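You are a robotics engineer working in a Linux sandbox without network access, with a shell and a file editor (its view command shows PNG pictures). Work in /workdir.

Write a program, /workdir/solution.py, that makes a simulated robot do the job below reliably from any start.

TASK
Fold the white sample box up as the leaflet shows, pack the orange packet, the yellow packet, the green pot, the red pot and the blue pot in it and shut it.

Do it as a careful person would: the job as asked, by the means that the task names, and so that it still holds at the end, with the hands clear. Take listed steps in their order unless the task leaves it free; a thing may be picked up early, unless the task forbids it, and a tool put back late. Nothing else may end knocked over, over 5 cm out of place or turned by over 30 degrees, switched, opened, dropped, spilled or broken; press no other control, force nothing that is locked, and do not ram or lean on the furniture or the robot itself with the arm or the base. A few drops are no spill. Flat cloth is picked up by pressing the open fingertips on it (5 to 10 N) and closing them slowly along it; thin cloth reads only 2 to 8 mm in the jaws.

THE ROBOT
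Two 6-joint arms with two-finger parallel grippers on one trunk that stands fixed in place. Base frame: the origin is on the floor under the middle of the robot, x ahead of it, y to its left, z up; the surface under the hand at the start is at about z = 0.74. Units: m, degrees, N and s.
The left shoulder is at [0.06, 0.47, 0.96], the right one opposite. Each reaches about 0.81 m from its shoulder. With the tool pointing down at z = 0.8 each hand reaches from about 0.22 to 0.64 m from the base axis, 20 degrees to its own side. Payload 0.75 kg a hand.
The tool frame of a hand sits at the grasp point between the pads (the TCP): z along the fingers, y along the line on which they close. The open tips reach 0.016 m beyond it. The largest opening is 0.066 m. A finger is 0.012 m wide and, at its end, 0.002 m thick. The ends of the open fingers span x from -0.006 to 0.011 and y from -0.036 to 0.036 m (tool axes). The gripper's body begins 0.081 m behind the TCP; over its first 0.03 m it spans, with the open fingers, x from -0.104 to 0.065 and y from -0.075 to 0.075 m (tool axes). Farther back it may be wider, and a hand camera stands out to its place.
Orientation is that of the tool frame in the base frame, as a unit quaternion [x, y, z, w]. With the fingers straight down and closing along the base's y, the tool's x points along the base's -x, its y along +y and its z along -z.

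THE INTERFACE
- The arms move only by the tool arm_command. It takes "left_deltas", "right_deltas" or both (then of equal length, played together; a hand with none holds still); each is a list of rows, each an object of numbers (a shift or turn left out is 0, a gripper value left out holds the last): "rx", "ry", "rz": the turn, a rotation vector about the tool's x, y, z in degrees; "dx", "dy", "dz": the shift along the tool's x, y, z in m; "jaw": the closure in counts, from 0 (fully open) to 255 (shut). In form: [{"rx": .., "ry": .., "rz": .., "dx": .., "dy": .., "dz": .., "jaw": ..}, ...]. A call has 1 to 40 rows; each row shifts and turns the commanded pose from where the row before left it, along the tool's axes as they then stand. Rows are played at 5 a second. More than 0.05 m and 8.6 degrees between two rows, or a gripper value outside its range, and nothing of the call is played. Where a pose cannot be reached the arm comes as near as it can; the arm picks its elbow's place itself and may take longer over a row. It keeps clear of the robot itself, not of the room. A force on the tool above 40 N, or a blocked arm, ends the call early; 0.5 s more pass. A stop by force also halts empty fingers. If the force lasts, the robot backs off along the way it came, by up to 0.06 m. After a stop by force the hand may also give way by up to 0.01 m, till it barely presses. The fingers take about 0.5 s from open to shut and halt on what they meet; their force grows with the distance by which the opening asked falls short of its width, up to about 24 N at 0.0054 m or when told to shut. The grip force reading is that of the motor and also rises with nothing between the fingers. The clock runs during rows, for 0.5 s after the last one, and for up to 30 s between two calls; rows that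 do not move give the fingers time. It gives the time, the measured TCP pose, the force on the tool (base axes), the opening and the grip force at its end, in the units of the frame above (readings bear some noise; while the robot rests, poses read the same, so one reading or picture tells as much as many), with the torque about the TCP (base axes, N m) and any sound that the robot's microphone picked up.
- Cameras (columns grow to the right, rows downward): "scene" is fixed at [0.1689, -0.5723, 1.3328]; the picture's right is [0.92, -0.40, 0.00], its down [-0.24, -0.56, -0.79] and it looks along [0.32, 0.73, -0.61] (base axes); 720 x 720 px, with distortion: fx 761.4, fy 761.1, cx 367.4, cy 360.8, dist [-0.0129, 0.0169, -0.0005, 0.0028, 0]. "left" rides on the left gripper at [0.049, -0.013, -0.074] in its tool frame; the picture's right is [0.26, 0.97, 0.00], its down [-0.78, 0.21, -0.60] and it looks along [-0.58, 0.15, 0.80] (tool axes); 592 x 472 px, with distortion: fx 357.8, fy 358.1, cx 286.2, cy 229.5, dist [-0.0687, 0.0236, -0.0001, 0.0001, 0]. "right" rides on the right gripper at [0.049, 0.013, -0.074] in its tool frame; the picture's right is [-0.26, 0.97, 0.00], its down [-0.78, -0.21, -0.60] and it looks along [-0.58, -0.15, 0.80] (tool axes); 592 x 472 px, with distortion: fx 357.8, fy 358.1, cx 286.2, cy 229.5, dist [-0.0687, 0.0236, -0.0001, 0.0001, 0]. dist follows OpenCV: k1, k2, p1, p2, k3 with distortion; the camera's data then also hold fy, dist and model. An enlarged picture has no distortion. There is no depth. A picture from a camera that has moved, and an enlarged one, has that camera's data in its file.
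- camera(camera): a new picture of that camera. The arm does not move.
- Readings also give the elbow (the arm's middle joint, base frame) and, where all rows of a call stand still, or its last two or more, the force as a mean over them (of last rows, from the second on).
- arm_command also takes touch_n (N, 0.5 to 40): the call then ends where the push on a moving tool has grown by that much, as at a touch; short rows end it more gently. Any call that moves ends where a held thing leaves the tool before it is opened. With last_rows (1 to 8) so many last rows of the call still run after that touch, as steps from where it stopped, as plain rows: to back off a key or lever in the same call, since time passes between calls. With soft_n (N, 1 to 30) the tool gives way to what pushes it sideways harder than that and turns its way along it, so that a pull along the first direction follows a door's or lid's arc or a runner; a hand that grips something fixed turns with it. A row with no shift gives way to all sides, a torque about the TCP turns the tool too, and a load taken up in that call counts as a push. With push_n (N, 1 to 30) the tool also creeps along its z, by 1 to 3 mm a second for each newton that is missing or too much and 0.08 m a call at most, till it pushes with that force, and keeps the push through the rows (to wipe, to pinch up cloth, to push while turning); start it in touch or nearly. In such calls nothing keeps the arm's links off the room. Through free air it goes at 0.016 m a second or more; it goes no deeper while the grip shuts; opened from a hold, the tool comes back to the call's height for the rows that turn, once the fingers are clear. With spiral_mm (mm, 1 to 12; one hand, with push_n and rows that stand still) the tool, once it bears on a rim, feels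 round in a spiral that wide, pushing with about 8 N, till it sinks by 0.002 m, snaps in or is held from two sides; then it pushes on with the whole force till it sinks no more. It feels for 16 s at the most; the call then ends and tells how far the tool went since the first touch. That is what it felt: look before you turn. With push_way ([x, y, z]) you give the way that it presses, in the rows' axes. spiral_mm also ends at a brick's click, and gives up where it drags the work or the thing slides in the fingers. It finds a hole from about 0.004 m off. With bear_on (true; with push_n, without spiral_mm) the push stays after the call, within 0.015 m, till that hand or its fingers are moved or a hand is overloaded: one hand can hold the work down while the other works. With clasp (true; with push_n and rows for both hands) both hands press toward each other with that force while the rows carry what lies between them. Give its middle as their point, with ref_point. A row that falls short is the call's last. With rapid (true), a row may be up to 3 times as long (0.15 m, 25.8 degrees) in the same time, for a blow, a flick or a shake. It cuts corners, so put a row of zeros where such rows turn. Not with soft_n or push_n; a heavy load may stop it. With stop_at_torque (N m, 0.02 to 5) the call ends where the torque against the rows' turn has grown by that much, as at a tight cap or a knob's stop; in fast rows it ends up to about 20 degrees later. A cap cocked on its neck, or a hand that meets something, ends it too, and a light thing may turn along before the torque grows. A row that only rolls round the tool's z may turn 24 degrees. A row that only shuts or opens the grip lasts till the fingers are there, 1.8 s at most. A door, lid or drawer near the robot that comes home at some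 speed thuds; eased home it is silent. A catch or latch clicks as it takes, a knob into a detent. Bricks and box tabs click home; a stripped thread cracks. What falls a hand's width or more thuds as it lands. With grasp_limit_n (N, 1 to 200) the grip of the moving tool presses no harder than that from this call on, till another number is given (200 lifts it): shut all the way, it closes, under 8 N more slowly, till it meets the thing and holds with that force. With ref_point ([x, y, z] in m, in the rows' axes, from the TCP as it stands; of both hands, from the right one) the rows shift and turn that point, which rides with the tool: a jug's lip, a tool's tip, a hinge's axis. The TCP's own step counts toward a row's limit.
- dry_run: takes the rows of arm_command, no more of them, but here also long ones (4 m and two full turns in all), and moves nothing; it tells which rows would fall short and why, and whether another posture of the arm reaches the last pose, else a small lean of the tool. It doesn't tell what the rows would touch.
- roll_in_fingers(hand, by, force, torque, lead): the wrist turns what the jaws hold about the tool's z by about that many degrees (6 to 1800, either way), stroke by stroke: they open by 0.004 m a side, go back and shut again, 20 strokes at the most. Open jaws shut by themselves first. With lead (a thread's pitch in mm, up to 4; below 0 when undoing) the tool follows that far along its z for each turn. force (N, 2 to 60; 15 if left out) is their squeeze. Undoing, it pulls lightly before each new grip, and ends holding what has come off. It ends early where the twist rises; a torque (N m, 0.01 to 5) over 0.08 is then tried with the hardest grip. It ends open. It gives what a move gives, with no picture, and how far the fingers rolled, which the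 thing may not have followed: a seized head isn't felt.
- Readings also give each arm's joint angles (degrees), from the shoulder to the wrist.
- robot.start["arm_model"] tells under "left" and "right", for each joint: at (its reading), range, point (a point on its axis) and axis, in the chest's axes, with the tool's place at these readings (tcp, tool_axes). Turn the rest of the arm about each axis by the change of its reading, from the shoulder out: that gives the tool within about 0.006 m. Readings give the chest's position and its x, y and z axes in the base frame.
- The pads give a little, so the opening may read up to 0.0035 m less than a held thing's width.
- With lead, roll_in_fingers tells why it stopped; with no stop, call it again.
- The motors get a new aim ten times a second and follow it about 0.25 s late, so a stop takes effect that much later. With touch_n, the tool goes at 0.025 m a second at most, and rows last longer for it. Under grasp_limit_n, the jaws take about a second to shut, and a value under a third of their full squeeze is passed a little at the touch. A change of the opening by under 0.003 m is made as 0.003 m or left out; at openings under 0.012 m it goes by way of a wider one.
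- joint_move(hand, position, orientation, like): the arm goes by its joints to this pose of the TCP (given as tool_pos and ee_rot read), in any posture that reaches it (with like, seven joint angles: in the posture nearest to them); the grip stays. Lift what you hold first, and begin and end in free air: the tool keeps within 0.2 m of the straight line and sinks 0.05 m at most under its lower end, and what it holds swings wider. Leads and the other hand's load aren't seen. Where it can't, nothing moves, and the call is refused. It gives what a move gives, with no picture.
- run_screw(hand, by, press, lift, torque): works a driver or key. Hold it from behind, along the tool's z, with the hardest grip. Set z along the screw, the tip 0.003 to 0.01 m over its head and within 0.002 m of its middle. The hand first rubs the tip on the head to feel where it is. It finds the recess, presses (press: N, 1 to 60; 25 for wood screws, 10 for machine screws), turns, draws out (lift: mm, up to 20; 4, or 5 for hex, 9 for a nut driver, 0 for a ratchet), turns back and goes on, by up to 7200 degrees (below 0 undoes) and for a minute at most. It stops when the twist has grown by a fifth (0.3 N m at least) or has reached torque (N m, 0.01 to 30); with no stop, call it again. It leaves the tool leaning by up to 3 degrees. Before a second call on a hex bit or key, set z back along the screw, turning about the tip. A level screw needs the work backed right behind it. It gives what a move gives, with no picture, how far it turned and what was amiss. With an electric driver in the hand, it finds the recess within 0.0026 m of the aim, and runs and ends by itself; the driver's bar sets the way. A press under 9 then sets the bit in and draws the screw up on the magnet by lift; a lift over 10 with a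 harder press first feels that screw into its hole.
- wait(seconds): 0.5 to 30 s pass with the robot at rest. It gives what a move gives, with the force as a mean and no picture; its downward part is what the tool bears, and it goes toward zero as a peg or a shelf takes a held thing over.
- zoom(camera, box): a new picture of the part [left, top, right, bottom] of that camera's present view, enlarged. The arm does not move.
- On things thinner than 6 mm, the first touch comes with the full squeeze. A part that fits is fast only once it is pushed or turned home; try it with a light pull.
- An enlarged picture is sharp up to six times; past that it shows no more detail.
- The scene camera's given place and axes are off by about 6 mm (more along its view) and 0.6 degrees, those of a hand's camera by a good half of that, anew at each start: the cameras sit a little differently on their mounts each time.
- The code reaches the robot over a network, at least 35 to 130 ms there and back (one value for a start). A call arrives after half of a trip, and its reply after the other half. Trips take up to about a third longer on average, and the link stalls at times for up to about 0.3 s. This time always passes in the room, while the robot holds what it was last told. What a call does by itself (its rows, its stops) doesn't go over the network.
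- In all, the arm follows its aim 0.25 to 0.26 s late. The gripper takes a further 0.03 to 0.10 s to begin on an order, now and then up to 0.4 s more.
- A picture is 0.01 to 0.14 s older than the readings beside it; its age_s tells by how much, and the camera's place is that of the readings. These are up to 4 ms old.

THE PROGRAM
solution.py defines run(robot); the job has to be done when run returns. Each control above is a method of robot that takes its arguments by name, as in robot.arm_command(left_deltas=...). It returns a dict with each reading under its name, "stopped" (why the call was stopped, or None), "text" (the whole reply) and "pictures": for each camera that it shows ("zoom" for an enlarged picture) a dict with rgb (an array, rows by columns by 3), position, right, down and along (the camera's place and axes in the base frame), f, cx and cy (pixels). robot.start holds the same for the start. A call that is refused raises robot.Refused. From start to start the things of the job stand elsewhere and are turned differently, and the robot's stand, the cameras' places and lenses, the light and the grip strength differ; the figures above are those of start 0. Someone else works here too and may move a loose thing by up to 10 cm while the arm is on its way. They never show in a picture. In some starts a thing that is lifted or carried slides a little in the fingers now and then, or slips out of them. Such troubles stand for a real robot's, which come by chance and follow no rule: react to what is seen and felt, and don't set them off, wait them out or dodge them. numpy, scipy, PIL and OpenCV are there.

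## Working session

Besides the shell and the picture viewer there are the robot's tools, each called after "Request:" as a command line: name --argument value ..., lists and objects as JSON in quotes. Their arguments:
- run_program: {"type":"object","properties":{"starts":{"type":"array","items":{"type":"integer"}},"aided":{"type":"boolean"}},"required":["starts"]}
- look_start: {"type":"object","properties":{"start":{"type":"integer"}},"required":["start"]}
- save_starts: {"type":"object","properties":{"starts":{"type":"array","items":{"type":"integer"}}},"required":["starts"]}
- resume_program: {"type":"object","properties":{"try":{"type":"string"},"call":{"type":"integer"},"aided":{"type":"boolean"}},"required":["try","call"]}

Start 0 reads:
t: 0.0
left_tool_pos: [0.324, 0.2645, 1.0398]
left_ee_rot: [0.001, 1.0, 0.004, -0.005]
left_contact_force: [0.0, -0.8, 0.2]
left_wrist_torque: [-0.04, -0.01, 0.0]
left_grip_width: 0.066
left_grasp_force: 0.0
left_joint angles: [37.9, -4.1, 0.0, 98.7, 0.0, 86.1, 37.8]
left_elbow: [0.09, 0.4469, 1.263]
right_tool_pos: [0.2791, -0.0705, 1.0485]
right_ee_rot: [-0.002, 1.0, -0.006, -0.002]
right_contact_force: [-0.4, -0.4, 0.8]
right_wrist_torque: [-0.01, 0.02, 0.02]
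right_grip_width: 0.066
right_grasp_force: 0.2
right_joint angles: [61.3, 20.3, 0.0, 64.5, -0.1, 96.1, 61.0]
right_elbow: [0.137, -0.33, 1.2209]
chest position: [0.0002, 0.0, 0.96]
chest axes: [[1.0, 0.0, 0.0], [0.0, 1.0, 0.0], [0.0, 0.0, 1.0]]
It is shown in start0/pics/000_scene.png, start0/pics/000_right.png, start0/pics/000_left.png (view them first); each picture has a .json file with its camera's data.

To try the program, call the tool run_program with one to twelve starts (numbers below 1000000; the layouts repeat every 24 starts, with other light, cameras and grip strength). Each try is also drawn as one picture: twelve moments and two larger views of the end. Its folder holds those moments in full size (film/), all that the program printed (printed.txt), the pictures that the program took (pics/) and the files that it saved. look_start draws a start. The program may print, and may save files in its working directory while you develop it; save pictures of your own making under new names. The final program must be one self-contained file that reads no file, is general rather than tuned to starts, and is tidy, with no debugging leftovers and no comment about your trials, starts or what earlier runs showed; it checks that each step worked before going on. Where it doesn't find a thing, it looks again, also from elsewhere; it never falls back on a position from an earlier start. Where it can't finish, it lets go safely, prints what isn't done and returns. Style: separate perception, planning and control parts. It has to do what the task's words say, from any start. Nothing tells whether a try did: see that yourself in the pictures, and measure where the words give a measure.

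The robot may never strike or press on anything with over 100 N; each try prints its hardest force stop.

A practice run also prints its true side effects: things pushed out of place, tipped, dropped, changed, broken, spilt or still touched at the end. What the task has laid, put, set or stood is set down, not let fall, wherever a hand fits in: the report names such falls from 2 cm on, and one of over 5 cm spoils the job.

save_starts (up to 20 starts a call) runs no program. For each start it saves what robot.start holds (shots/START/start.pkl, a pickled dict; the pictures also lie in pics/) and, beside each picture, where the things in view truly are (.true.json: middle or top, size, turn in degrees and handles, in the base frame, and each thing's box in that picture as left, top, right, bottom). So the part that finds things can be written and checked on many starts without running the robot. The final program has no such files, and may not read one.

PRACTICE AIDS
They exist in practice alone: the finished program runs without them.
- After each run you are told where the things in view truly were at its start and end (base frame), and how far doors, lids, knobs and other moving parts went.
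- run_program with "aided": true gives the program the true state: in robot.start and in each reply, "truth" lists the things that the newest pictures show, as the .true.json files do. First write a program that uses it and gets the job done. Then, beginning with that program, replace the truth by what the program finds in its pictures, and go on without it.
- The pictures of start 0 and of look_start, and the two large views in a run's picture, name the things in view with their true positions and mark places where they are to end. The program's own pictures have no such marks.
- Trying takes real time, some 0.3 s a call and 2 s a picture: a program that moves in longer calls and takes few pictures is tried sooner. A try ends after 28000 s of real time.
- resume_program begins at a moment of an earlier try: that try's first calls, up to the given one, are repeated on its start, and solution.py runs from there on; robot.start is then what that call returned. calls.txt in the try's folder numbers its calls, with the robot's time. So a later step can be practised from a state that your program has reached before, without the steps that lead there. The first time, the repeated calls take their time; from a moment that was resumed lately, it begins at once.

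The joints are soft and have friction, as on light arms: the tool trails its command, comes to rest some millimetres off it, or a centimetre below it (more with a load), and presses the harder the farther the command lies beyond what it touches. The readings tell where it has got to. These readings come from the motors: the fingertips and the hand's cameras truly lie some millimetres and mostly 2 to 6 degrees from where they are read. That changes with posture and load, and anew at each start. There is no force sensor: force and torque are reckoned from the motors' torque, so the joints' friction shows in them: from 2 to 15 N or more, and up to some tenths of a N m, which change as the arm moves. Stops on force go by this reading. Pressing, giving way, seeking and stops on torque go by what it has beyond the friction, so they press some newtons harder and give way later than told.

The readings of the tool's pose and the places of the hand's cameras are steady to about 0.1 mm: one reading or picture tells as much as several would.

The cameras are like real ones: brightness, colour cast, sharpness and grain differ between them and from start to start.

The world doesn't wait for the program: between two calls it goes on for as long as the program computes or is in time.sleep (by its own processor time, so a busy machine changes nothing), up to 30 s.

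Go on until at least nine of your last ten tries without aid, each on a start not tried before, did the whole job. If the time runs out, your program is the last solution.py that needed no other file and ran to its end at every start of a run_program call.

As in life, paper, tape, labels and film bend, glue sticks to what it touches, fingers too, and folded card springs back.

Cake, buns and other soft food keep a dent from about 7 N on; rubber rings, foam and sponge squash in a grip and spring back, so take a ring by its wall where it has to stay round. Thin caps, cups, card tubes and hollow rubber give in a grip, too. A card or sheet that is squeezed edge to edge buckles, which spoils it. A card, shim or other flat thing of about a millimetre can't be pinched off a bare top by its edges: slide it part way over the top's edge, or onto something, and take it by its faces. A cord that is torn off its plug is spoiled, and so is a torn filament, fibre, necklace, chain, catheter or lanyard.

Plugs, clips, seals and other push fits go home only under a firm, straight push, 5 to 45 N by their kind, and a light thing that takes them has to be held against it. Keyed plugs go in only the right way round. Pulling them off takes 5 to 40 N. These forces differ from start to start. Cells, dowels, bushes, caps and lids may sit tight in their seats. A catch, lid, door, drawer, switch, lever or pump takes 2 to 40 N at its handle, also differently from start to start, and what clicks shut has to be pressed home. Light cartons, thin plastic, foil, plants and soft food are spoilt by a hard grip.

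```bash
cd /workdir; ls -laR . | head -50; cat start0/pics/*.json; nproc; free -g; python3 -V
```

```text
.:
total 16
drwxr-xr-x  4 agent agent 4096 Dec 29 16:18 .
drwxr-xr-x 22 root  root  4096 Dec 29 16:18 ..
drwxr-xr-x  2 agent agent 4096 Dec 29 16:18 pics
drwxr-xr-x  3 agent agent 4096 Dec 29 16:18 start0

./pics:
total 8
drwxr-xr-x 2 agent agent 4096 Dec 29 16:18 .
drwxr-xr-x 4 agent agent 4096 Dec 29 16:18 ..

./start0:
total 12
drwxr-xr-x 3 agent agent 4096 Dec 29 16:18 .
drwxr-xr-x 4 agent agent 4096 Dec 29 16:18 ..
drwxr-xr-x 2 agent agent 4096 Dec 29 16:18 pics

./start0/pics:
total 1436
drwxr-xr-x 2 agent agent   4096 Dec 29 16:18 .
drwxr-xr-x 3 agent agent   4096 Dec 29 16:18 ..
-rw-r--r-- 1 agent agent    275 Jan  1  1970 000_left.json
-rw-r--r-- 1 agent agent 356005 Jan  1  1970 000_left.png
-rw-r--r-- 1 agent agent    279 Jan  1  1970 000_right.json
-rw-r--r-- 1 agent agent 360455 Jan  1  1970 000_right.png
-rw-r--r-- 1 agent agent    277 Jan  1  1970 000_scene.json
-rw-r--r-- 1 agent agent 726359 Jan  1  1970 000_scene.png
{"position": [0.2766, 0.2509, 1.1137], "right": [-0.2536, 0.9673, 0.009], "down": [0.7811, 0.1993, 0.5918], "along": [0.5707, 0.1572, -0.806], "f": 357.8, "cx": 286.2, "cy": 229.5, "fy": 358.1, "dist": [-0.0687, 0.0236, -0.0001, 0.0001, 0], "model": "radial", "age_s": 0.037}{"position": [0.2304, -0.0573, 1.1225], "right": [0.2533, 0.9673, -0.0143], "down": [0.7787, -0.1951, 0.5963], "along": [0.574, -0.1621, -0.8027], "f": 357.8, "cx": 286.2, "cy": 229.5, "fy": 358.1, "dist": [-0.0687, 0.0236, -0.0001, 0.0001, 0], "model": "radial", "age_s": 0.035}{"position": [0.1689, -0.5723, 1.3328], "right": [0.9156, -0.402, 0.0], "down": [-0.2445, -0.5568, -0.7938], "along": [0.3191, 0.7269, -0.6081], "f": 761.4, "cx": 367.4, "cy": 360.8, "fy": 761.1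, "dist": [-0.0129, 0.0169, -0.0005, 0.0028, 0], "model": "radial", "age_s": 0.042}2
               total        used        free      shared  buff/cache   available
Mem:               3           0           3           0           0           3
Swap:              0           0           0
Python 3.13.15
```

View /workdir/start0/pics/000_scene.png

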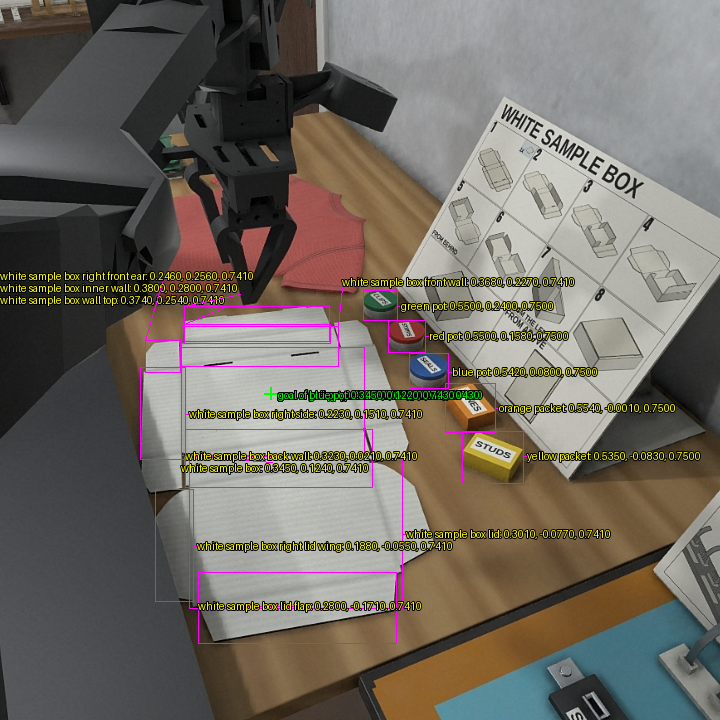

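View /workdir/start0/pics/000_right.png

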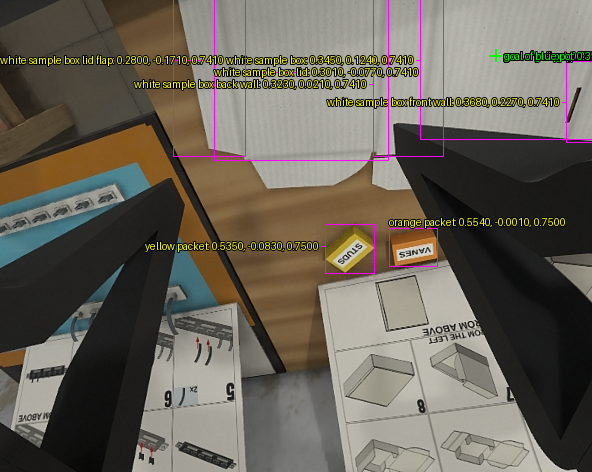

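View /workdir/start0/pics/000_left.png

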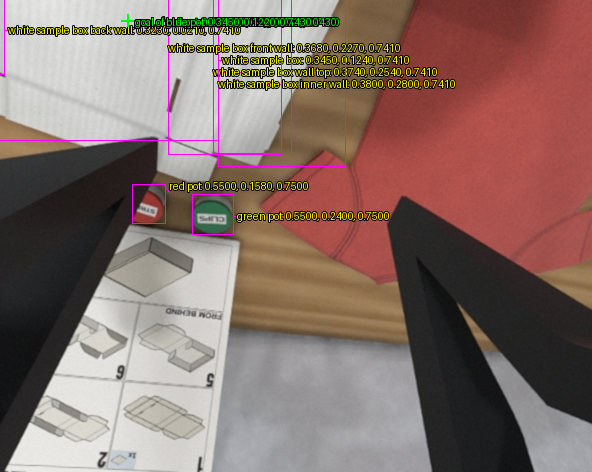

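Request:
save_starts --starts '[0,1,2,3,4,5,6,7,8,9,10,11]'

```text
shots/0: start.pkl, pics/000_scene.true.json, pics/000_right.true.json, pics/000_left.true.json
shots/1: start.pkl, pics/000_scene.true.json, pics/000_right.true.json, pics/000_left.true.json
shots/2: start.pkl, pics/000_scene.true.json, pics/000_right.true.json, pics/000_left.true.json
shots/3: start.pkl, pics/000_scene.true.json, pics/000_right.true.json, pics/000_left.true.json
shots/4: start.pkl, pics/000_scene.true.json, pics/000_right.true.json, pics/000_left.true.json
shots/5: start.pkl, pics/000_scene.true.json, pics/000_right.true.json, pics/000_left.true.json
shots/6: start.pkl, pics/000_scene.true.json, pics/000_right.true.json, pics/000_left.true.json
shots/7: start.pkl, pics/000_scene.true.json, pics/000_right.true.json, pics/000_left.true.json
shots/8: start.pkl, pics/000_scene.true.json, pics/000_right.true.json, pics/000_left.true.json
shots/9: start.pkl, pics/000_scene.true.json, pics/000_right.true.json, pics/000_left.true.json
shots/10: start.pkl, pics/000_scene.true.json, pics/000_right.true.json, pics/000_left.true.json
shots/11: start.pkl, pics/000_scene.true.json, pics/000_right.true.json, pics/000_left.true.json
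```

Request:
save_starts --starts '[12,13,14,15,16,17,18,19,20,21,22,23]'

```text
shots/12: start.pkl, pics/000_scene.true.json, pics/000_right.true.json, pics/000_left.true.json
shots/13: start.pkl, pics/000_scene.true.json, pics/000_right.true.json, pics/000_left.true.json
shots/14: start.pkl, pics/000_scene.true.json, pics/000_right.true.json, pics/000_left.true.json
shots/15: start.pkl, pics/000_scene.true.json, pics/000_right.true.json, pics/000_left.true.json
shots/16: start.pkl, pics/000_scene.true.json, pics/000_right.true.json, pics/000_left.true.json
shots/17: start.pkl, pics/000_scene.true.json, pics/000_right.true.json, pics/000_left.true.json
shots/18: start.pkl, pics/000_scene.true.json, pics/000_right.true.json, pics/000_left.true.json
shots/19: start.pkl, pics/000_scene.true.json, pics/000_right.true.json, pics/000_left.true.json
shots/20: start.pkl, pics/000_scene.true.json, pics/000_right.true.json, pics/000_left.true.json
shots/21: start.pkl, pics/000_scene.true.json, pics/000_right.true.json, pics/000_left.true.json
shots/22: start.pkl, pics/000_scene.true.json, pics/000_right.true.json, pics/000_left.true.json
shots/23: start.pkl, pics/000_scene.true.json, pics/000_right.true.json, pics/000_left.true.json
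```

```bash
cd /workdir; ls -R shots/0; cat shots/0/pics/000_scene.true.json; python3 -c "
import pickle
d=pickle.load(open('shots/0/start.pkl','rb'))
for k,v in d.items():
    if k=='pictures':
        for c,p in v.items(): print(c,{a:(b if a!='rgb' else b.shape) for a,b in p.items()})
    else: print(k,':',v)
"; pip list 2>/dev/null
```

```text
shots/0:
pics
start.pkl

shots/0/pics:
000_left.json
000_left.png
000_left.true.json
000_right.json
000_right.png
000_right.true.json
000_scene.json
000_scene.png
000_scene.true.json
{"time_s": 0.0, "things": [{"name": "white sample box", "centre": [0.345, 0.124, 0.741], "size": [0.203, 0.163, 0.003], "yaw": 168.0, "tilt": 0, "foot_top_z": [0.74, 0.743], "box": [181, 347, 364, 455]}, {"name": "orange packet", "centre": [0.554, -0.001, 0.75], "size": [0.055, 0.036, 0.021], "yaw": -91.0, "tilt": 0, "foot_top_z": [0.74, 0.761], "box": [445, 383, 495, 432]}, {"name": "white sample box inside", "top": [0.345, 0.122, 0.743], "size": [0.176, 0.126], "yaw": 168.0}, {"name": "yellow packet", "centre": [0.535, -0.083, 0.75], "size": [0.055, 0.036, 0.021], "yaw": -55.0, "tilt": 0, "foot_top_z": [0.74, 0.761], "box": [462, 431, 523, 483]}, {"name": "green pot", "centre": [0.55, 0.24, 0.75], "size": [0.048, 0.048, 0.021], "yaw": -82.0, "tilt": 0, "foot_top_z": [0.74, 0.761], "box": [363, 290, 397, 320]}, {"name": "red pot", "centre": [0.55, 0.158, 0.75], "size": [0.048, 0.048, 0.021], "yaw": -102.0, "tilt": 0, "foot_top_z": [0.74, 0.761], "box": [388, 320, 425, 352]}, {"name": "blue pot", "centre": [0.542, 0.08, 0.75], "size": [0.048, 0.048, 0.021], "yaw": -84.0, "tilt": 0, "foot_top_z": [0.74, 0.761], "box": [409, 353, 448, 388]}, {"name": "white sample box wall top", "centre": [0.374, 0.254, 0.741], "moves": "turns", "axis": [0.98, -0.22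, 0.0], "pivot": [0.373, 0.251, 0.741], "now": -0.0, "shut_open": [90.0, 0.0], "box": [184, 324, 330, 343]}, {"name": "white sample box inner wall", "centre": [0.38, 0.28, 0.741], "handles": [[0.383, 0.296, 0.741]], "moves": "turns", "axis": [0.98, -0.22, 0.0], "pivot": [0.375, 0.257, 0.741], "now": -0.0, "shut_open": [90.0, 0.0], "box": [184, 306, 329, 341]}, {"name": "white sample box front wall", "centre": [0.368, 0.227, 0.741], "moves": "turns", "axis": [0.98, -0.22, 0.0], "pivot": [0.363, 0.204, 0.741], "now": -0.0, "shut_open": [90.0, 0.0], "box": [181, 326, 338, 366]}, {"name": "white sample box right front ear", "centre": [0.246, 0.256, 0.741], "handles": [[0.255, 0.277, 0.741]], "moves": "turns", "axis": [0.98, -0.22, 0.0], "pivot": [0.239, 0.228, 0.741], "now": -0.0, "shut_open": [90.0, 0.0], "box": [145, 340, 180, 372]}, {"name": "white sample box lid", "centre": [0.301, -0.077, 0.741], "moves": "turns", "axis": [-0.98, 0.22, 0.0], "pivot": [0.317, -0.002, 0.741], "now": 0.0, "shut_open": [90.0, 0.0], "box": [189, 459, 402, 608]}, {"name": "white sample box lid flap", "centre": [0.28, -0.171, 0.741], "handles": [[0.278, -0.183, 0.741]], "moves": "turns", "axis": [-0.98, 0.22, 0.0], "pivot": [0.285, -0.152, 0.741], "now": 0.0, "shut_open": [90.0, 0.0], "box": [198, 572, 396, 643]}, {"name": "white sample box right lid wing", "centre": [0.188, -0.055, 0.741], "handles": [[0.172, -0.063, 0.741]], "moves": "turns", "axis": [0.22, 0.98, 0.0], "pivot": [0.206, -0.057, 0.741], "now": 0.0, "shut_open": [90.0, 0.0], "box": [155, 489, 193, 601]}, {"name": "white sample box back wall", "centre": [0.323, 0.021, 0.741], "moves": "turns", "axis": [-0.98, 0.22, 0.0], "pivot": [0.328, 0.044, 0.741], "now": -0.0, "shut_open": [90.0, 0.0], "box": [185, 429, 372, 487]}, {"name":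 "white sample box right side", "centre": [0.223, 0.151, 0.741], "moves": "turns", "axis": [0.22, 0.98, 0.0], "pivot": [0.246, 0.146, 0.741], "now": 0.0, "shut_open": [90.0, 0.0], "box": [140, 367, 185, 459]}]}stopped : None
text : t: 0.0
left_tool_pos: [0.324, 0.2645, 1.0398]
left_ee_rot: [0.001, 1.0, 0.004, -0.005]
left_contact_force: [0.0, -0.8, 0.2]
left_wrist_torque: [-0.04, -0.01, 0.0]
left_grip_width: 0.066
left_grasp_force: 0.0
left_joint angles: [37.9, -4.1, 0.0, 98.7, 0.0, 86.1, 37.8]
left_elbow: [0.09, 0.4469, 1.263]
right_tool_pos: [0.2791, -0.0705, 1.0485]
right_ee_rot: [-0.002, 1.0, -0.006, -0.002]
right_contact_force: [-0.4, -0.4, 0.8]
right_wrist_torque: [-0.01, 0.02, 0.02]
right_grip_width: 0.066
right_grasp_force: 0.2
right_joint angles: [61.3, 20.3, 0.0, 64.5, -0.1, 96.1, 61.0]
right_elbow: [0.137, -0.33, 1.2209]
chest position: [0.0002, 0.0, 0.96]
chest axes: [[1.0, 0.0, 0.0], [0.0, 1.0, 0.0], [0.0, 0.0, 1.0]]
t : 0.0
left_tool_pos : [0.324, 0.2645, 1.0398]
left_ee_rot : [0.001, 1.0, 0.004, -0.005]
left_contact_force : [0.0, -0.8, 0.2]
left_wrist_torque : [-0.04, -0.01, 0.0]
left_grip_width : 0.066
left_grasp_force : 0.0
left_joint angles : [37.9, -4.1, 0.0, 98.7, 0.0, 86.1, 37.8]
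left_elbow : [0.09, 0.4469, 1.263]
right_tool_pos : [0.2791, -0.0705, 1.0485]
right_ee_rot : [-0.002, 1.0, -0.006, -0.002]
right_contact_force : [-0.4, -0.4, 0.8]
right_wrist_torque : [-0.01, 0.02, 0.02]
right_grip_width : 0.066
right_grasp_force : 0.2
right_joint angles : [61.3, 20.3, 0.0, 64.5, -0.1, 96.1, 61.0]
right_elbow : [0.137, -0.33, 1.2209]
chest position : [0.0002, 0.0, 0.96]
chest axes : [[1.0, 0.0, 0.0], [0.0, 1.0, 0.0], [0.0, 0.0, 1.0]]
scene {'position': array([ 0.1689, -0.5723,  1.3328]), 'right': array([ 0.9156, -0.402 ,  0.    ]), 'down': array([-0.2445, -0.5568, -0.7938]), 'along': array([ 0.3191,  0.7269, -0.6081]), 'f': 761.4, 'cx': 367.4, 'cy': 360.8, 'fy': 761.1, 'dist': array([-0.0129,  0.0169, -0.0005,  0.0028,  0.    ]), 'model': 'radial', 'age_s': 0.042, 'rgb': (720, 720, 3)}
right {'position': array([ 0.2304, -0.0573,  1.1225]), 'right': array([ 0.2533,  0.9673, -0.0143]), 'down': array([ 0.7787, -0.1951,  0.5963]), 'along': array([ 0.574 , -0.1621, -0.8027]), 'f': 357.8, 'cx': 286.2, 'cy': 229.5, 'fy': 358.1, 'dist': array([-0.0687,  0.0236, -0.0001,  0.0001,  0.    ]), 'model': 'radial', 'age_s': 0.035, 'rgb': (472, 592, 3)}
left {'position': array([0.2766, 0.2509, 1.1137]), 'right': array([-0.2536,  0.9673,  0.009 ]), 'down': array([0.7811, 0.1993, 0.5918]), 'along': array([ 0.5707,  0.1572, -0.806 ]), 'f': 357.8, 'cx': 286.2, 'cy': 229.5, 'fy': 358.1, 'dist': array([-0.0687,  0.0236, -0.0001,  0.0001,  0.    ]), 'model': 'radial', 'age_s': 0.037, 'rgb': (472, 592, 3)}
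arm_model : {'left': {'at': [37.92, -4.06, 0.0, 98.66, -0.01, 86.13, 37.76], 'range': [[-175.0, 175.0], [-104.0, 70.0], [0.0, 0.0], [2.0, 178.0], [-175.0, 175.0], [-105.0, 126.0], [-175.0, 175.0]], 'point': [[0.06, 0.47, -0.048], [0.06, 0.47, 0.0], [0.06, 0.47, 0.0], [0.0901, 0.4466, 0.3035], [0.2474, 0.324, 0.2874], [0.326, 0.2628, 0.2794], [0.325, 0.2636, 0.1747]], 'axis': [[0.0, 0.0, -1.0], [0.6146, 0.7889, 0.0], [0.0, 0.0, 0.0], [0.6146, 0.7889, 0.0], [-0.7863, 0.6126, 0.0802], [0.6146, 0.7889, 0.0002], [0.0099, -0.008, 0.9999]], 'slides': [False, False, False, False, False, False, False], 'tcp': [0.3241, 0.2644, 0.0797], 'tool_axes': [[-1.0, 0.0021, 0.0091], [0.0021, 1.0, 0.008], [-0.0091, 0.008, -0.9999]]}, 'right': {'at': [61.26, 20.27, 0.0, 64.45, -0.05, 96.09, 61.02], 'range': [[-175.0, 175.0], [-104.0, 70.0], [0.0, 0.0], [2.0, 178.0], [-175.0, 175.0], [-105.0, 126.0], [-175.0, 175.0]], 'point': [[0.06, -0.47, -0.0481], [0.06, -0.47, 0.0], [0.06, -0.47, 0.0], [0.1368, -0.3299, 0.2608], [0.2326, -0.1553, 0.2792], [0.2805, -0.0679, 0.2884], [0.2798, -0.0693, 0.1836]], 'axis': [[0.0, 0.0, 1.0], [-0.8768, 0.4808, 0.0], [0.0, 0.0, 0.0], [-0.8768, 0.4808, 0.0], [0.4788, 0.8731, 0.092], [-0.8768, 0.4809, -0.0009], [-0.0061, -0.0129, -0.9999]], 'slides': [False, False, False, False, False, False, False], 'tcp': [0.2793, -0.0705, 0.0886], 'tool_axes': [[-1.0, -0.0033, 0.0053], [-0.0033, 0.9999, -0.0129], [-0.0053, -0.0129, -0.9999]]}}
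```

```bash
cd /workdir; python3 -c "
import cv2, numpy as np, pickle
print(cv2.__version__, np.__version__)
import scipy; print(scipy.__version__)
for b in range(4):
    ims=[]
    for s in range(b*6,b*6+6):
        d=pickle.load(open(f'shots/{s}/start.pkl','rb'))
        im=d['pictures']['scene']['rgb'][:,:,::-1].copy()
        cv2.putText(im,str(s),(10,40),0,1.2,(0,255,0),2)
        ims.append(im)
    m=np.vstack([np.hstack(ims[:3]),np.hstack(ims[3:])])
    cv2.imwrite(f'm{b}.jpg',m)
"
python3 - <<'E'
import json,pickle
for s in range(24):
    d=pickle.load(open(f'/workdir/shots/{s}/start.pkl','rb'))
    T={}
    for c in ['scene','left','right']:
        for t in json.load(open(f'/workdir/shots/{s}/pics/000_{c}.true.json'))['things']: T[t['name']]=t
    b=T['white sample box']
    print(s,b['centre'],b['size'],b['yaw'],'lid',T.get('white sample box lid',{}).get('centre'), d['left_tool_pos'],d['right_tool_pos'],d['pictures']['scene']['position'],d['chest position'], d['arm_model']['left']['point'][1])
    for n,t in T.items():
        if 'box' not in n: print('     ',n,t['centre'],t['size'],t['yaw'])
E
which gcc g++ cc; python3 -c "import mujoco" ; python3 -c "import matplotlib"; python3 -c "import numba"
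```

```text
4.12.0 2.3.5
1.16.1
0 [0.345, 0.124, 0.741] [0.203, 0.163, 0.003] 168.0 lid [0.301, -0.077, 0.741] [0.324, 0.2645, 1.0398] [0.2791, -0.0705, 1.0485] [ 0.1689 -0.5723  1.3328] [0.0002, 0.0, 0.96] [0.06, 0.47, 0.0]
      orange packet [0.554, -0.001, 0.75] [0.055, 0.036, 0.021] -91.0
      yellow packet [0.535, -0.083, 0.75] [0.055, 0.036, 0.021] -55.0
      green pot [0.55, 0.24, 0.75] [0.048, 0.048, 0.021] -82.0
      red pot [0.55, 0.158, 0.75] [0.048, 0.048, 0.021] -102.0
      blue pot [0.542, 0.08, 0.75] [0.048, 0.048, 0.021] -84.0
1 [0.351, 0.004, 0.741] [0.203, 0.163, 0.003] -170.0 lid None [0.4064, 0.2487, 0.9976] [0.2686, -0.1061, 1.0707] [ 0.1869 -0.5745  1.5128] [0.0, 0.0001, 0.9601] [0.06, 0.47, 0.0]
      orange packet [0.559, -0.049, 0.75] [0.055, 0.036, 0.021] 97.0
      yellow packet [0.572, -0.19, 0.75] [0.055, 0.036, 0.021] -63.0
      green pot [0.451, 0.287, 0.75] [0.048, 0.048, 0.021] -157.0
      red pot [0.535, 0.217, 0.75] [0.048, 0.048, 0.021] -123.0
      blue pot [0.546, 0.091, 0.75] [0.048, 0.048, 0.021] -89.0
2 [0.305, -0.082, 0.741] [0.203, 0.163, 0.003] 160.0 lid None [0.3421, 0.0818, 0.9792] [0.3494, -0.2288, 1.0556] [ 0.0763 -0.697   1.4399] [-0.0, -0.0001, 0.96] [0.06, 0.47, 0.0]
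      orange packet [0.512, -0.099, 0.75] [0.055, 0.036, 0.021] -108.0
      yellow packet [0.551, -0.215, 0.75] [0.055, 0.036, 0.021] -93.0
      green pot [0.468, 0.169, 0.75] [0.048, 0.048, 0.021] -109.0
      red pot [0.519, 0.085, 0.75] [0.048, 0.048, 0.021] -78.0
      blue pot [0.529, 0.011, 0.75] [0.048, 0.048, 0.021] -77.0
3 [0.381, 0.176, 0.741] [0.203, 0.163, 0.003] 167.0 lid None [0.4531, 0.3449, 1.0114] [0.3812, -0.6371, 1.0025] [-0.0667 -0.6697  1.6015] [-0.0, 0.0002, 0.9601] [0.06, 0.47, 0.0]
      orange packet [0.547, 0.045, 0.75] [0.055, 0.036, 0.021] -111.0
      yellow packet [0.585, -0.096, 0.75] [0.055, 0.036, 0.021] 26.0
      green pot [0.602, 0.308, 0.75] [0.048, 0.048, 0.021] -104.0
      red pot [0.6, 0.208, 0.75] [0.048, 0.048, 0.021] -102.0
      blue pot [0.6, 0.133, 0.75] [0.048, 0.048, 0.021] -92.0
      ink pad [0.31, -0.898, 0.828] [0.11, 0.144, 0.016] 180.0
      upright grey clip [0.425, -0.382, 0.753] [0.014, 0.004, 0.014] -90.0
4 [0.407, 0.135, 0.741] [0.203, 0.163, 0.003] 162.0 lid [0.344, -0.062, 0.741] [0.4522, 0.3269, 0.9879] [0.3468, -0.0597, 0.9813] [-0.1295 -0.8386  2.0309] [-0.0, -0.0001, 0.96] [0.06, 0.47, 0.0]
      orange packet [0.571, -0.043, 0.75] [0.055, 0.036, 0.021] -13.0
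      yellow packet [0.535, -0.114, 0.75] [0.055, 0.036, 0.021] 151.0
      green pot [0.6, 0.24, 0.75] [0.048, 0.048, 0.021] -82.0
      red pot [0.6, 0.158, 0.75] [0.048, 0.048, 0.021] -102.0
      blue pot [0.596, 0.036, 0.75] [0.048, 0.048, 0.021] -91.0
5 [0.321, 0.01, 0.741] [0.203, 0.163, 0.003] 155.0 lid [0.234, -0.177, 0.741] [0.3356, 0.1072, 0.9942] [0.3841, -0.162, 0.9719] [0.1378 0.626  1.3101] [-0.0, 0.0002, 0.9599] [0.06, 0.47, 0.0]
      orange packet [0.525, -0.128, 0.75] [0.055, 0.036, 0.021] 58.0
      yellow packet [0.464, -0.211, 0.75] [0.055, 0.036, 0.021] 68.0
      green pot [0.551, 0.138, 0.75] [0.048, 0.048, 0.021] -82.0
      red pot [0.55, 0.058, 0.75] [0.048, 0.048, 0.021] -102.0
      blue pot [0.536, -0.02, 0.75] [0.048, 0.048, 0.021] -85.0
6 [0.389, 0.011, 0.741] [0.203, 0.163, 0.003] -177.0 lid [0.401, -0.195, 0.741] [0.3188, 0.152, 1.0131] [0.3381, -0.0982, 1.0296] [ 0.1918 -0.58    1.4927] [0.0001, -0.0, 0.9601] [0.06, 0.47, 0.0]
      orange packet [0.598, -0.048, 0.75] [0.055, 0.036, 0.021] -99.0
      yellow packet [0.607, -0.196, 0.75] [0.055, 0.036, 0.021] -97.0
      green pot [0.554, 0.194, 0.75] [0.048, 0.048, 0.021] -89.0
      red pot [0.6, 0.108, 0.75] [0.048, 0.048, 0.021] -102.0
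      blue pot [0.596, 0.031, 0.75] [0.048, 0.048, 0.021] -80.0
7 [0.349, 0.161, 0.741] [0.203, 0.163, 0.003] 178.0 lid None [0.343, 0.2378, 1.0236] [0.3812, -0.6391, 1.0445] [0.2169 0.711  1.4718] [0.0001, 0.0002, 0.9601] [0.06, 0.47, 0.0]
      orange packet [0.563, -0.105, 0.75] [0.055, 0.036, 0.021] -18.0
      yellow packet [0.575, -0.016, 0.75] [0.055, 0.036, 0.021] 60.0
      green pot [0.504, 0.389, 0.75] [0.048, 0.048, 0.021] -77.0
      red pot [0.583, 0.248, 0.75] [0.048, 0.048, 0.021] -136.0
      blue pot [0.597, 0.118, 0.75] [0.048, 0.048, 0.021] 72.0
      ink pad [0.31, -0.848, 0.828] [0.11, 0.144, 0.016] 180.0
      rubber stamp [0.19, -0.818, 0.859] [0.062, 0.032, 0.078] -175.0
8 [0.357, 0.143, 0.741] [0.203, 0.163, 0.003] -177.0 lid [0.369, -0.063, 0.741] [0.4176, 0.2379, 0.9862] [0.3401, -0.0912, 1.021] [0.0451 0.0706 2.0314] [-0.0001, 0.0001, 0.96] [0.06, 0.47, 0.0]
      orange packet [0.496, -0.207, 0.75] [0.055, 0.036, 0.021] -1.0
      yellow packet [0.554, -0.109, 0.75] [0.055, 0.036, 0.021] -95.0
      green pot [0.546, 0.238, 0.75] [0.048, 0.048, 0.021] -71.0
      red pot [0.55, 0.158, 0.75] [0.048, 0.048, 0.021] -102.0
      blue pot [0.553, 0.045, 0.75] [0.048, 0.048, 0.021] -86.0
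9 [0.338, 0.098, 0.741] [0.203, 0.163, 0.003] -172.0 lid None [0.3962, 0.2591, 0.9995] [0.2865, -0.0296, 1.0651] [-0.1297 -0.9115  2.0481] [0.0002, 0.0001, 0.96] [0.06, 0.47, 0.0]
      orange packet [0.532, 0.027, 0.75] [0.055, 0.036, 0.021] -92.0
      yellow packet [0.55, -0.078, 0.75] [0.055, 0.036, 0.021] -79.0
      green pot [0.51, 0.299, 0.75] [0.048, 0.048, 0.021] -76.0
      red pot [0.546, 0.198, 0.75] [0.048, 0.048, 0.021] -94.0
      blue pot [0.537, 0.122, 0.75] [0.048, 0.048, 0.021] -85.0
10 [0.394, 0.107, 0.741] [0.203, 0.163, 0.003] 160.0 lid None [0.4179, 0.1998, 0.9718] [0.4351, -0.7447, 0.9425] [ 0.0151 -0.6491  1.7386] [-0.0, 0.0, 0.9602] [0.06, 0.47, 0.0]
      orange packet [0.543, -0.191, 0.75] [0.055, 0.036, 0.021] 83.0
      yellow packet [0.581, -0.095, 0.75] [0.055, 0.036, 0.021] -11.0
      green pot [0.6, 0.24, 0.75] [0.048, 0.048, 0.021] -82.0
      red pot [0.6, 0.158, 0.75] [0.048, 0.048, 0.021] -102.0
      blue pot [0.586, 0.058, 0.75] [0.048, 0.048, 0.021] -102.0
11 [0.409, 0.186, 0.741] [0.203, 0.163, 0.003] 147.0 lid [0.297, 0.012, 0.741] [0.4269, 0.27, 0.9901] [0.3431, -0.0786, 0.9816] [-0.0248 -0.4325  1.8425] [-0.0001, -0.0001, 0.9601] [0.06, 0.47, 0.0]
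      orange packet [0.573, 0.002, 0.75] [0.055, 0.036, 0.021] -102.0
      yellow packet [0.614, -0.086, 0.75] [0.055, 0.036, 0.021] 14.0
      green pot [0.633, 0.3, 0.75] [0.048, 0.048, 0.021] -56.0
      red pot [0.65, 0.208, 0.75] [0.048, 0.048, 0.021] -102.0
      blue pot [0.621, 0.125, 0.75] [0.048, 0.048, 0.021] 23.0
12 [0.334, 0.107, 0.741] [0.203, 0.163, 0.003] 154.0 lid [0.243, -0.077, 0.741] [0.3124, 0.165, 1.0662] [0.3932, -0.1365, 0.9762] [-0.4904 -0.9085  1.8566] [-0.0001, 0.0001, 0.96] [0.06, 0.47, 0.0]
      orange packet [0.483, -0.12, 0.75] [0.055, 0.036, 0.021] -59.0
      yellow packet [0.469, -0.234, 0.75] [0.055, 0.036, 0.021] 146.0
      green pot [0.55, 0.19, 0.75] [0.048, 0.048, 0.021] -82.0
      red pot [0.55, 0.108, 0.75] [0.048, 0.048, 0.021] -102.0
      blue pot [0.529, 0.018, 0.75] [0.048, 0.048, 0.021] -96.0
13 [0.35, 0.094, 0.741] [0.203, 0.163, 0.003] 178.0 lid [0.342, -0.112, 0.741] [0.3294, 0.1261, 1.0515] [0.3319, -0.1191, 0.9958] [ 0.2391 -0.6755  1.3097] [-0.0, -0.0001, 0.9601] [0.06, 0.47, 0.0]
      orange packet [0.552, -0.111, 0.75] [0.055, 0.036, 0.021] -87.0
      yellow packet [0.477, -0.236, 0.75] [0.055, 0.036, 0.021] 17.0
      green pot [0.547, 0.159, 0.75] [0.048, 0.048, 0.021] -86.0
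      red pot [0.547, 0.072, 0.75] [0.048, 0.048, 0.021] -103.0
      blue pot [0.539, -0.037, 0.75] [0.048, 0.048, 0.021] 98.0
14 [0.301, 0.005, 0.741] [0.203, 0.163, 0.003] 175.0 lid [0.285, -0.201, 0.741] [0.2723, 0.0957, 1.0727] [0.3927, -0.2197, 0.9955] [0.2341 0.6208 1.3924] [-0.0001, 0.0001, 0.9601] [0.06, 0.47, 0.0]
      orange packet [0.523, -0.031, 0.75] [0.055, 0.036, 0.021] -99.0
      yellow packet [0.496, -0.151, 0.75] [0.055, 0.036, 0.021] 114.0
      green pot [0.431, 0.221, 0.75] [0.048, 0.048, 0.021] -119.0
      red pot [0.523, 0.051, 0.75] [0.048, 0.048, 0.021] -105.0
      blue pot [0.53, -0.239, 0.75] [0.048, 0.048, 0.021] 67.0
      upright grey clip [0.375, -0.446, 0.753] [0.014, 0.004, 0.014] -90.0
15 [0.404, 0.111, 0.741] [0.203, 0.163, 0.003] -176.0 lid None [0.3831, 0.1645, 0.9805] [0.3367, -0.1049, 1.0458] [ 0.1306 -0.6     1.417 ] [0.0, 0.0, 0.96] [0.06, 0.47, 0.0]
      orange packet [0.591, -0.24, 0.75] [0.055, 0.036, 0.021] 126.0
      yellow packet [0.606, -0.146, 0.75] [0.055, 0.036, 0.021] -86.0
      green pot [0.603, 0.191, 0.75] [0.048, 0.048, 0.021] -89.0
      red pot [0.599, 0.117, 0.75] [0.048, 0.048, 0.021] -7.0
      blue pot [0.6, 0.026, 0.75] [0.048, 0.048, 0.021] -86.0
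16 [0.344, -0.018, 0.741] [0.203, 0.163, 0.003] -180.0 lid [0.345, -0.224, 0.741] [0.3705, 0.1916, 0.9789] [0.3723, -0.1876, 1.0085] [ 0.049  -0.8744  1.6534] [0.0, -0.0, 0.96] [0.06, 0.47, 0.0]
      orange packet [0.552, -0.062, 0.75] [0.055, 0.036, 0.021] 14.0
      yellow packet [0.543, -0.212, 0.75] [0.055, 0.036, 0.021] 1.0
      green pot [0.487, 0.206, 0.75] [0.048, 0.048, 0.021] -45.0
      red pot [0.545, 0.105, 0.75] [0.048, 0.048, 0.021] -103.0
      blue pot [0.541, 0.003, 0.75] [0.048, 0.048, 0.021] -89.0
17 [0.392, 0.061, 0.741] [0.203, 0.163, 0.003] 167.0 lid [0.345, -0.14, 0.741] [0.3221, 0.1444, 1.0332] [0.3388, -0.0977, 0.9991] [0.2515 0.5657 1.4593] [0.0002, -0.0001, 0.9599] [0.06, 0.47, 0.0]
      orange packet [0.575, -0.054, 0.75] [0.055, 0.036, 0.021] 46.0
      yellow packet [0.583, -0.213, 0.75] [0.055, 0.036, 0.021] 13.0
      green pot [0.6, 0.19, 0.75] [0.048, 0.048, 0.021] -82.0
      red pot [0.587, 0.1, 0.75] [0.048, 0.048, 0.021] -52.0
      blue pot [0.588, 0.025, 0.75] [0.048, 0.048, 0.021] -94.0
18 [0.351, 0.049, 0.741] [0.203, 0.163, 0.003] 147.0 lid [0.24, -0.125, 0.741] [0.3734, 0.1856, 0.9802] [0.3843, -0.1618, 0.9785] [-0.6602  1.2842  2.1745] [0.0001, 0.0, 0.9601] [0.06, 0.47, 0.0]
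      orange packet [0.527, -0.123, 0.75] [0.055, 0.036, 0.021] -34.0
      yellow packet [0.568, -0.238, 0.75] [0.055, 0.036, 0.021] -180.0
      green pot [0.526, 0.22, 0.75] [0.048, 0.048, 0.021] -93.0
      red pot [0.59, 0.127, 0.75] [0.048, 0.048, 0.021] -94.0
      blue pot [0.55, -0.04, 0.75] [0.048, 0.048, 0.021] 175.0
19 [0.379, 0.109, 0.741] [0.203, 0.163, 0.003] 150.0 lid [0.275, -0.069, 0.741] [0.3982, 0.2958, 1.073] [0.3385, -0.0959, 0.9831] [ 0.2515 -0.507   1.4988] [0.0, -0.0001, 0.96] [0.06, 0.47, 0.0]
      orange packet [0.56, -0.015, 0.75] [0.055, 0.036, 0.021] -75.0
      yellow packet [0.582, -0.131, 0.75] [0.055, 0.036, 0.021] 11.0
      green pot [0.599, 0.26, 0.75] [0.048, 0.048, 0.021] -79.0
      red pot [0.6, 0.158, 0.75] [0.048, 0.048, 0.021] -102.0
      blue pot [0.602, 0.058, 0.75] [0.048, 0.048, 0.021] -87.0
20 [0.38, 0.14, 0.741] [0.203, 0.163, 0.003] 156.0 lid [0.296, -0.049, 0.741] [0.3922, 0.3245, 1.0541] [0.342, -0.0839, 0.9817] [-0.0139  0.9519  1.5487] [0.0, 0.0001, 0.96] [0.06, 0.47, 0.0]
      orange packet [0.566, 0.033, 0.75] [0.055, 0.036, 0.021] -103.0
      yellow packet [0.592, -0.062, 0.75] [0.055, 0.036, 0.021] -19.0
      green pot [0.586, 0.279, 0.75] [0.048, 0.048, 0.021] 177.0
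      red pot [0.6, 0.208, 0.75] [0.048, 0.048, 0.021] -102.0
      blue pot [0.598, 0.136, 0.75] [0.048, 0.048, 0.021] -91.0
21 [0.311, -0.069, 0.741] [0.203, 0.163, 0.003] 144.0 lid [0.189, -0.235, 0.741] [0.2743, 0.0916, 1.0708] [0.3308, -0.2555, 1.0416] [ 0.0543 -0.7648  1.3491] [-0.0, -0.0, 0.9601] [0.06, 0.47, 0.0]
      orange packet [0.505, -0.167, 0.75] [0.055, 0.036, 0.021] 13.0
      yellow packet [0.526, -0.285, 0.75] [0.055, 0.036, 0.021] 125.0
      green pot [0.504, 0.138, 0.75] [0.048, 0.048, 0.021] -106.0
      red pot [0.541, 0.044, 0.75] [0.048, 0.048, 0.021] -96.0
      blue pot [0.553, -0.097, 0.75] [0.048, 0.048, 0.021] -89.0
22 [0.313, 0.007, 0.741] [0.203, 0.163, 0.003] 153.0 lid [0.218, -0.176, 0.741] [0.2669, 0.1119, 1.066] [0.3423, -0.0819, 0.9754] [ 0.1399 -0.5724  1.5249] [-0.0, -0.0, 0.96] [0.06, 0.47, 0.0]
      orange packet [0.537, -0.053, 0.75] [0.055, 0.036, 0.021] -83.0
      yellow packet [0.455, -0.161, 0.75] [0.055, 0.036, 0.021] 111.0
      green pot [0.443, 0.223, 0.75] [0.048, 0.048, 0.021] -111.0
      red pot [0.522, 0.187, 0.75] [0.048, 0.048, 0.021] -126.0
      blue pot [0.543, 0.047, 0.75] [0.048, 0.048, 0.021] -93.0
23 [0.338, 0.108, 0.741] [0.203, 0.163, 0.003] -176.0 lid None [0.3516, 0.2257, 1.0569] [0.4226, -0.76, 1.0089] [-0.2511  0.3501  1.4971] [-0.0, 0.0001, 0.9599] [0.06, 0.47, 0.0]
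      orange packet [0.546, -0.102, 0.75] [0.055, 0.036, 0.021] -90.0
      yellow packet [0.55, -0.235, 0.75] [0.055, 0.036, 0.021] 5.0
      green pot [0.53, 0.193, 0.75] [0.048, 0.048, 0.021] -74.0
      red pot [0.538, 0.106, 0.75] [0.048, 0.048, 0.021] -106.0
      blue pot [0.527, 0.009, 0.75] [0.048, 0.048, 0.021] 170.0
      ink pad [0.26, -0.998, 0.828] [0.11, 0.144, 0.016] -180.0
      upright grey clip [0.375, -0.518, 0.753] [0.014, 0.004, 0.014] -90.0
      long sample strip [0.575, -0.518, 0.768] [0.007, 0.039, 0.047] -90.0which: no gcc in (/usr/local/sbin:/usr/local/bin:/usr/sbin:/usr/bin:/sbin:/bin)
which: no g++ in (/usr/local/sbin:/usr/local/bin:/usr/sbin:/usr/bin:/sbin:/bin)
which: no cc in (/usr/local/sbin:/usr/local/bin:/usr/sbin:/usr/bin:/sbin:/bin)
Traceback (most recent call last):
  File "<string>", line 1, in <module>
    import matplotlib
ModuleNotFoundError: No module named 'matplotlib'
Traceback (most recent call last):
  File "<string>", line 1, in <module>
    import numba
ModuleNotFoundError: No module named 'numba'
```

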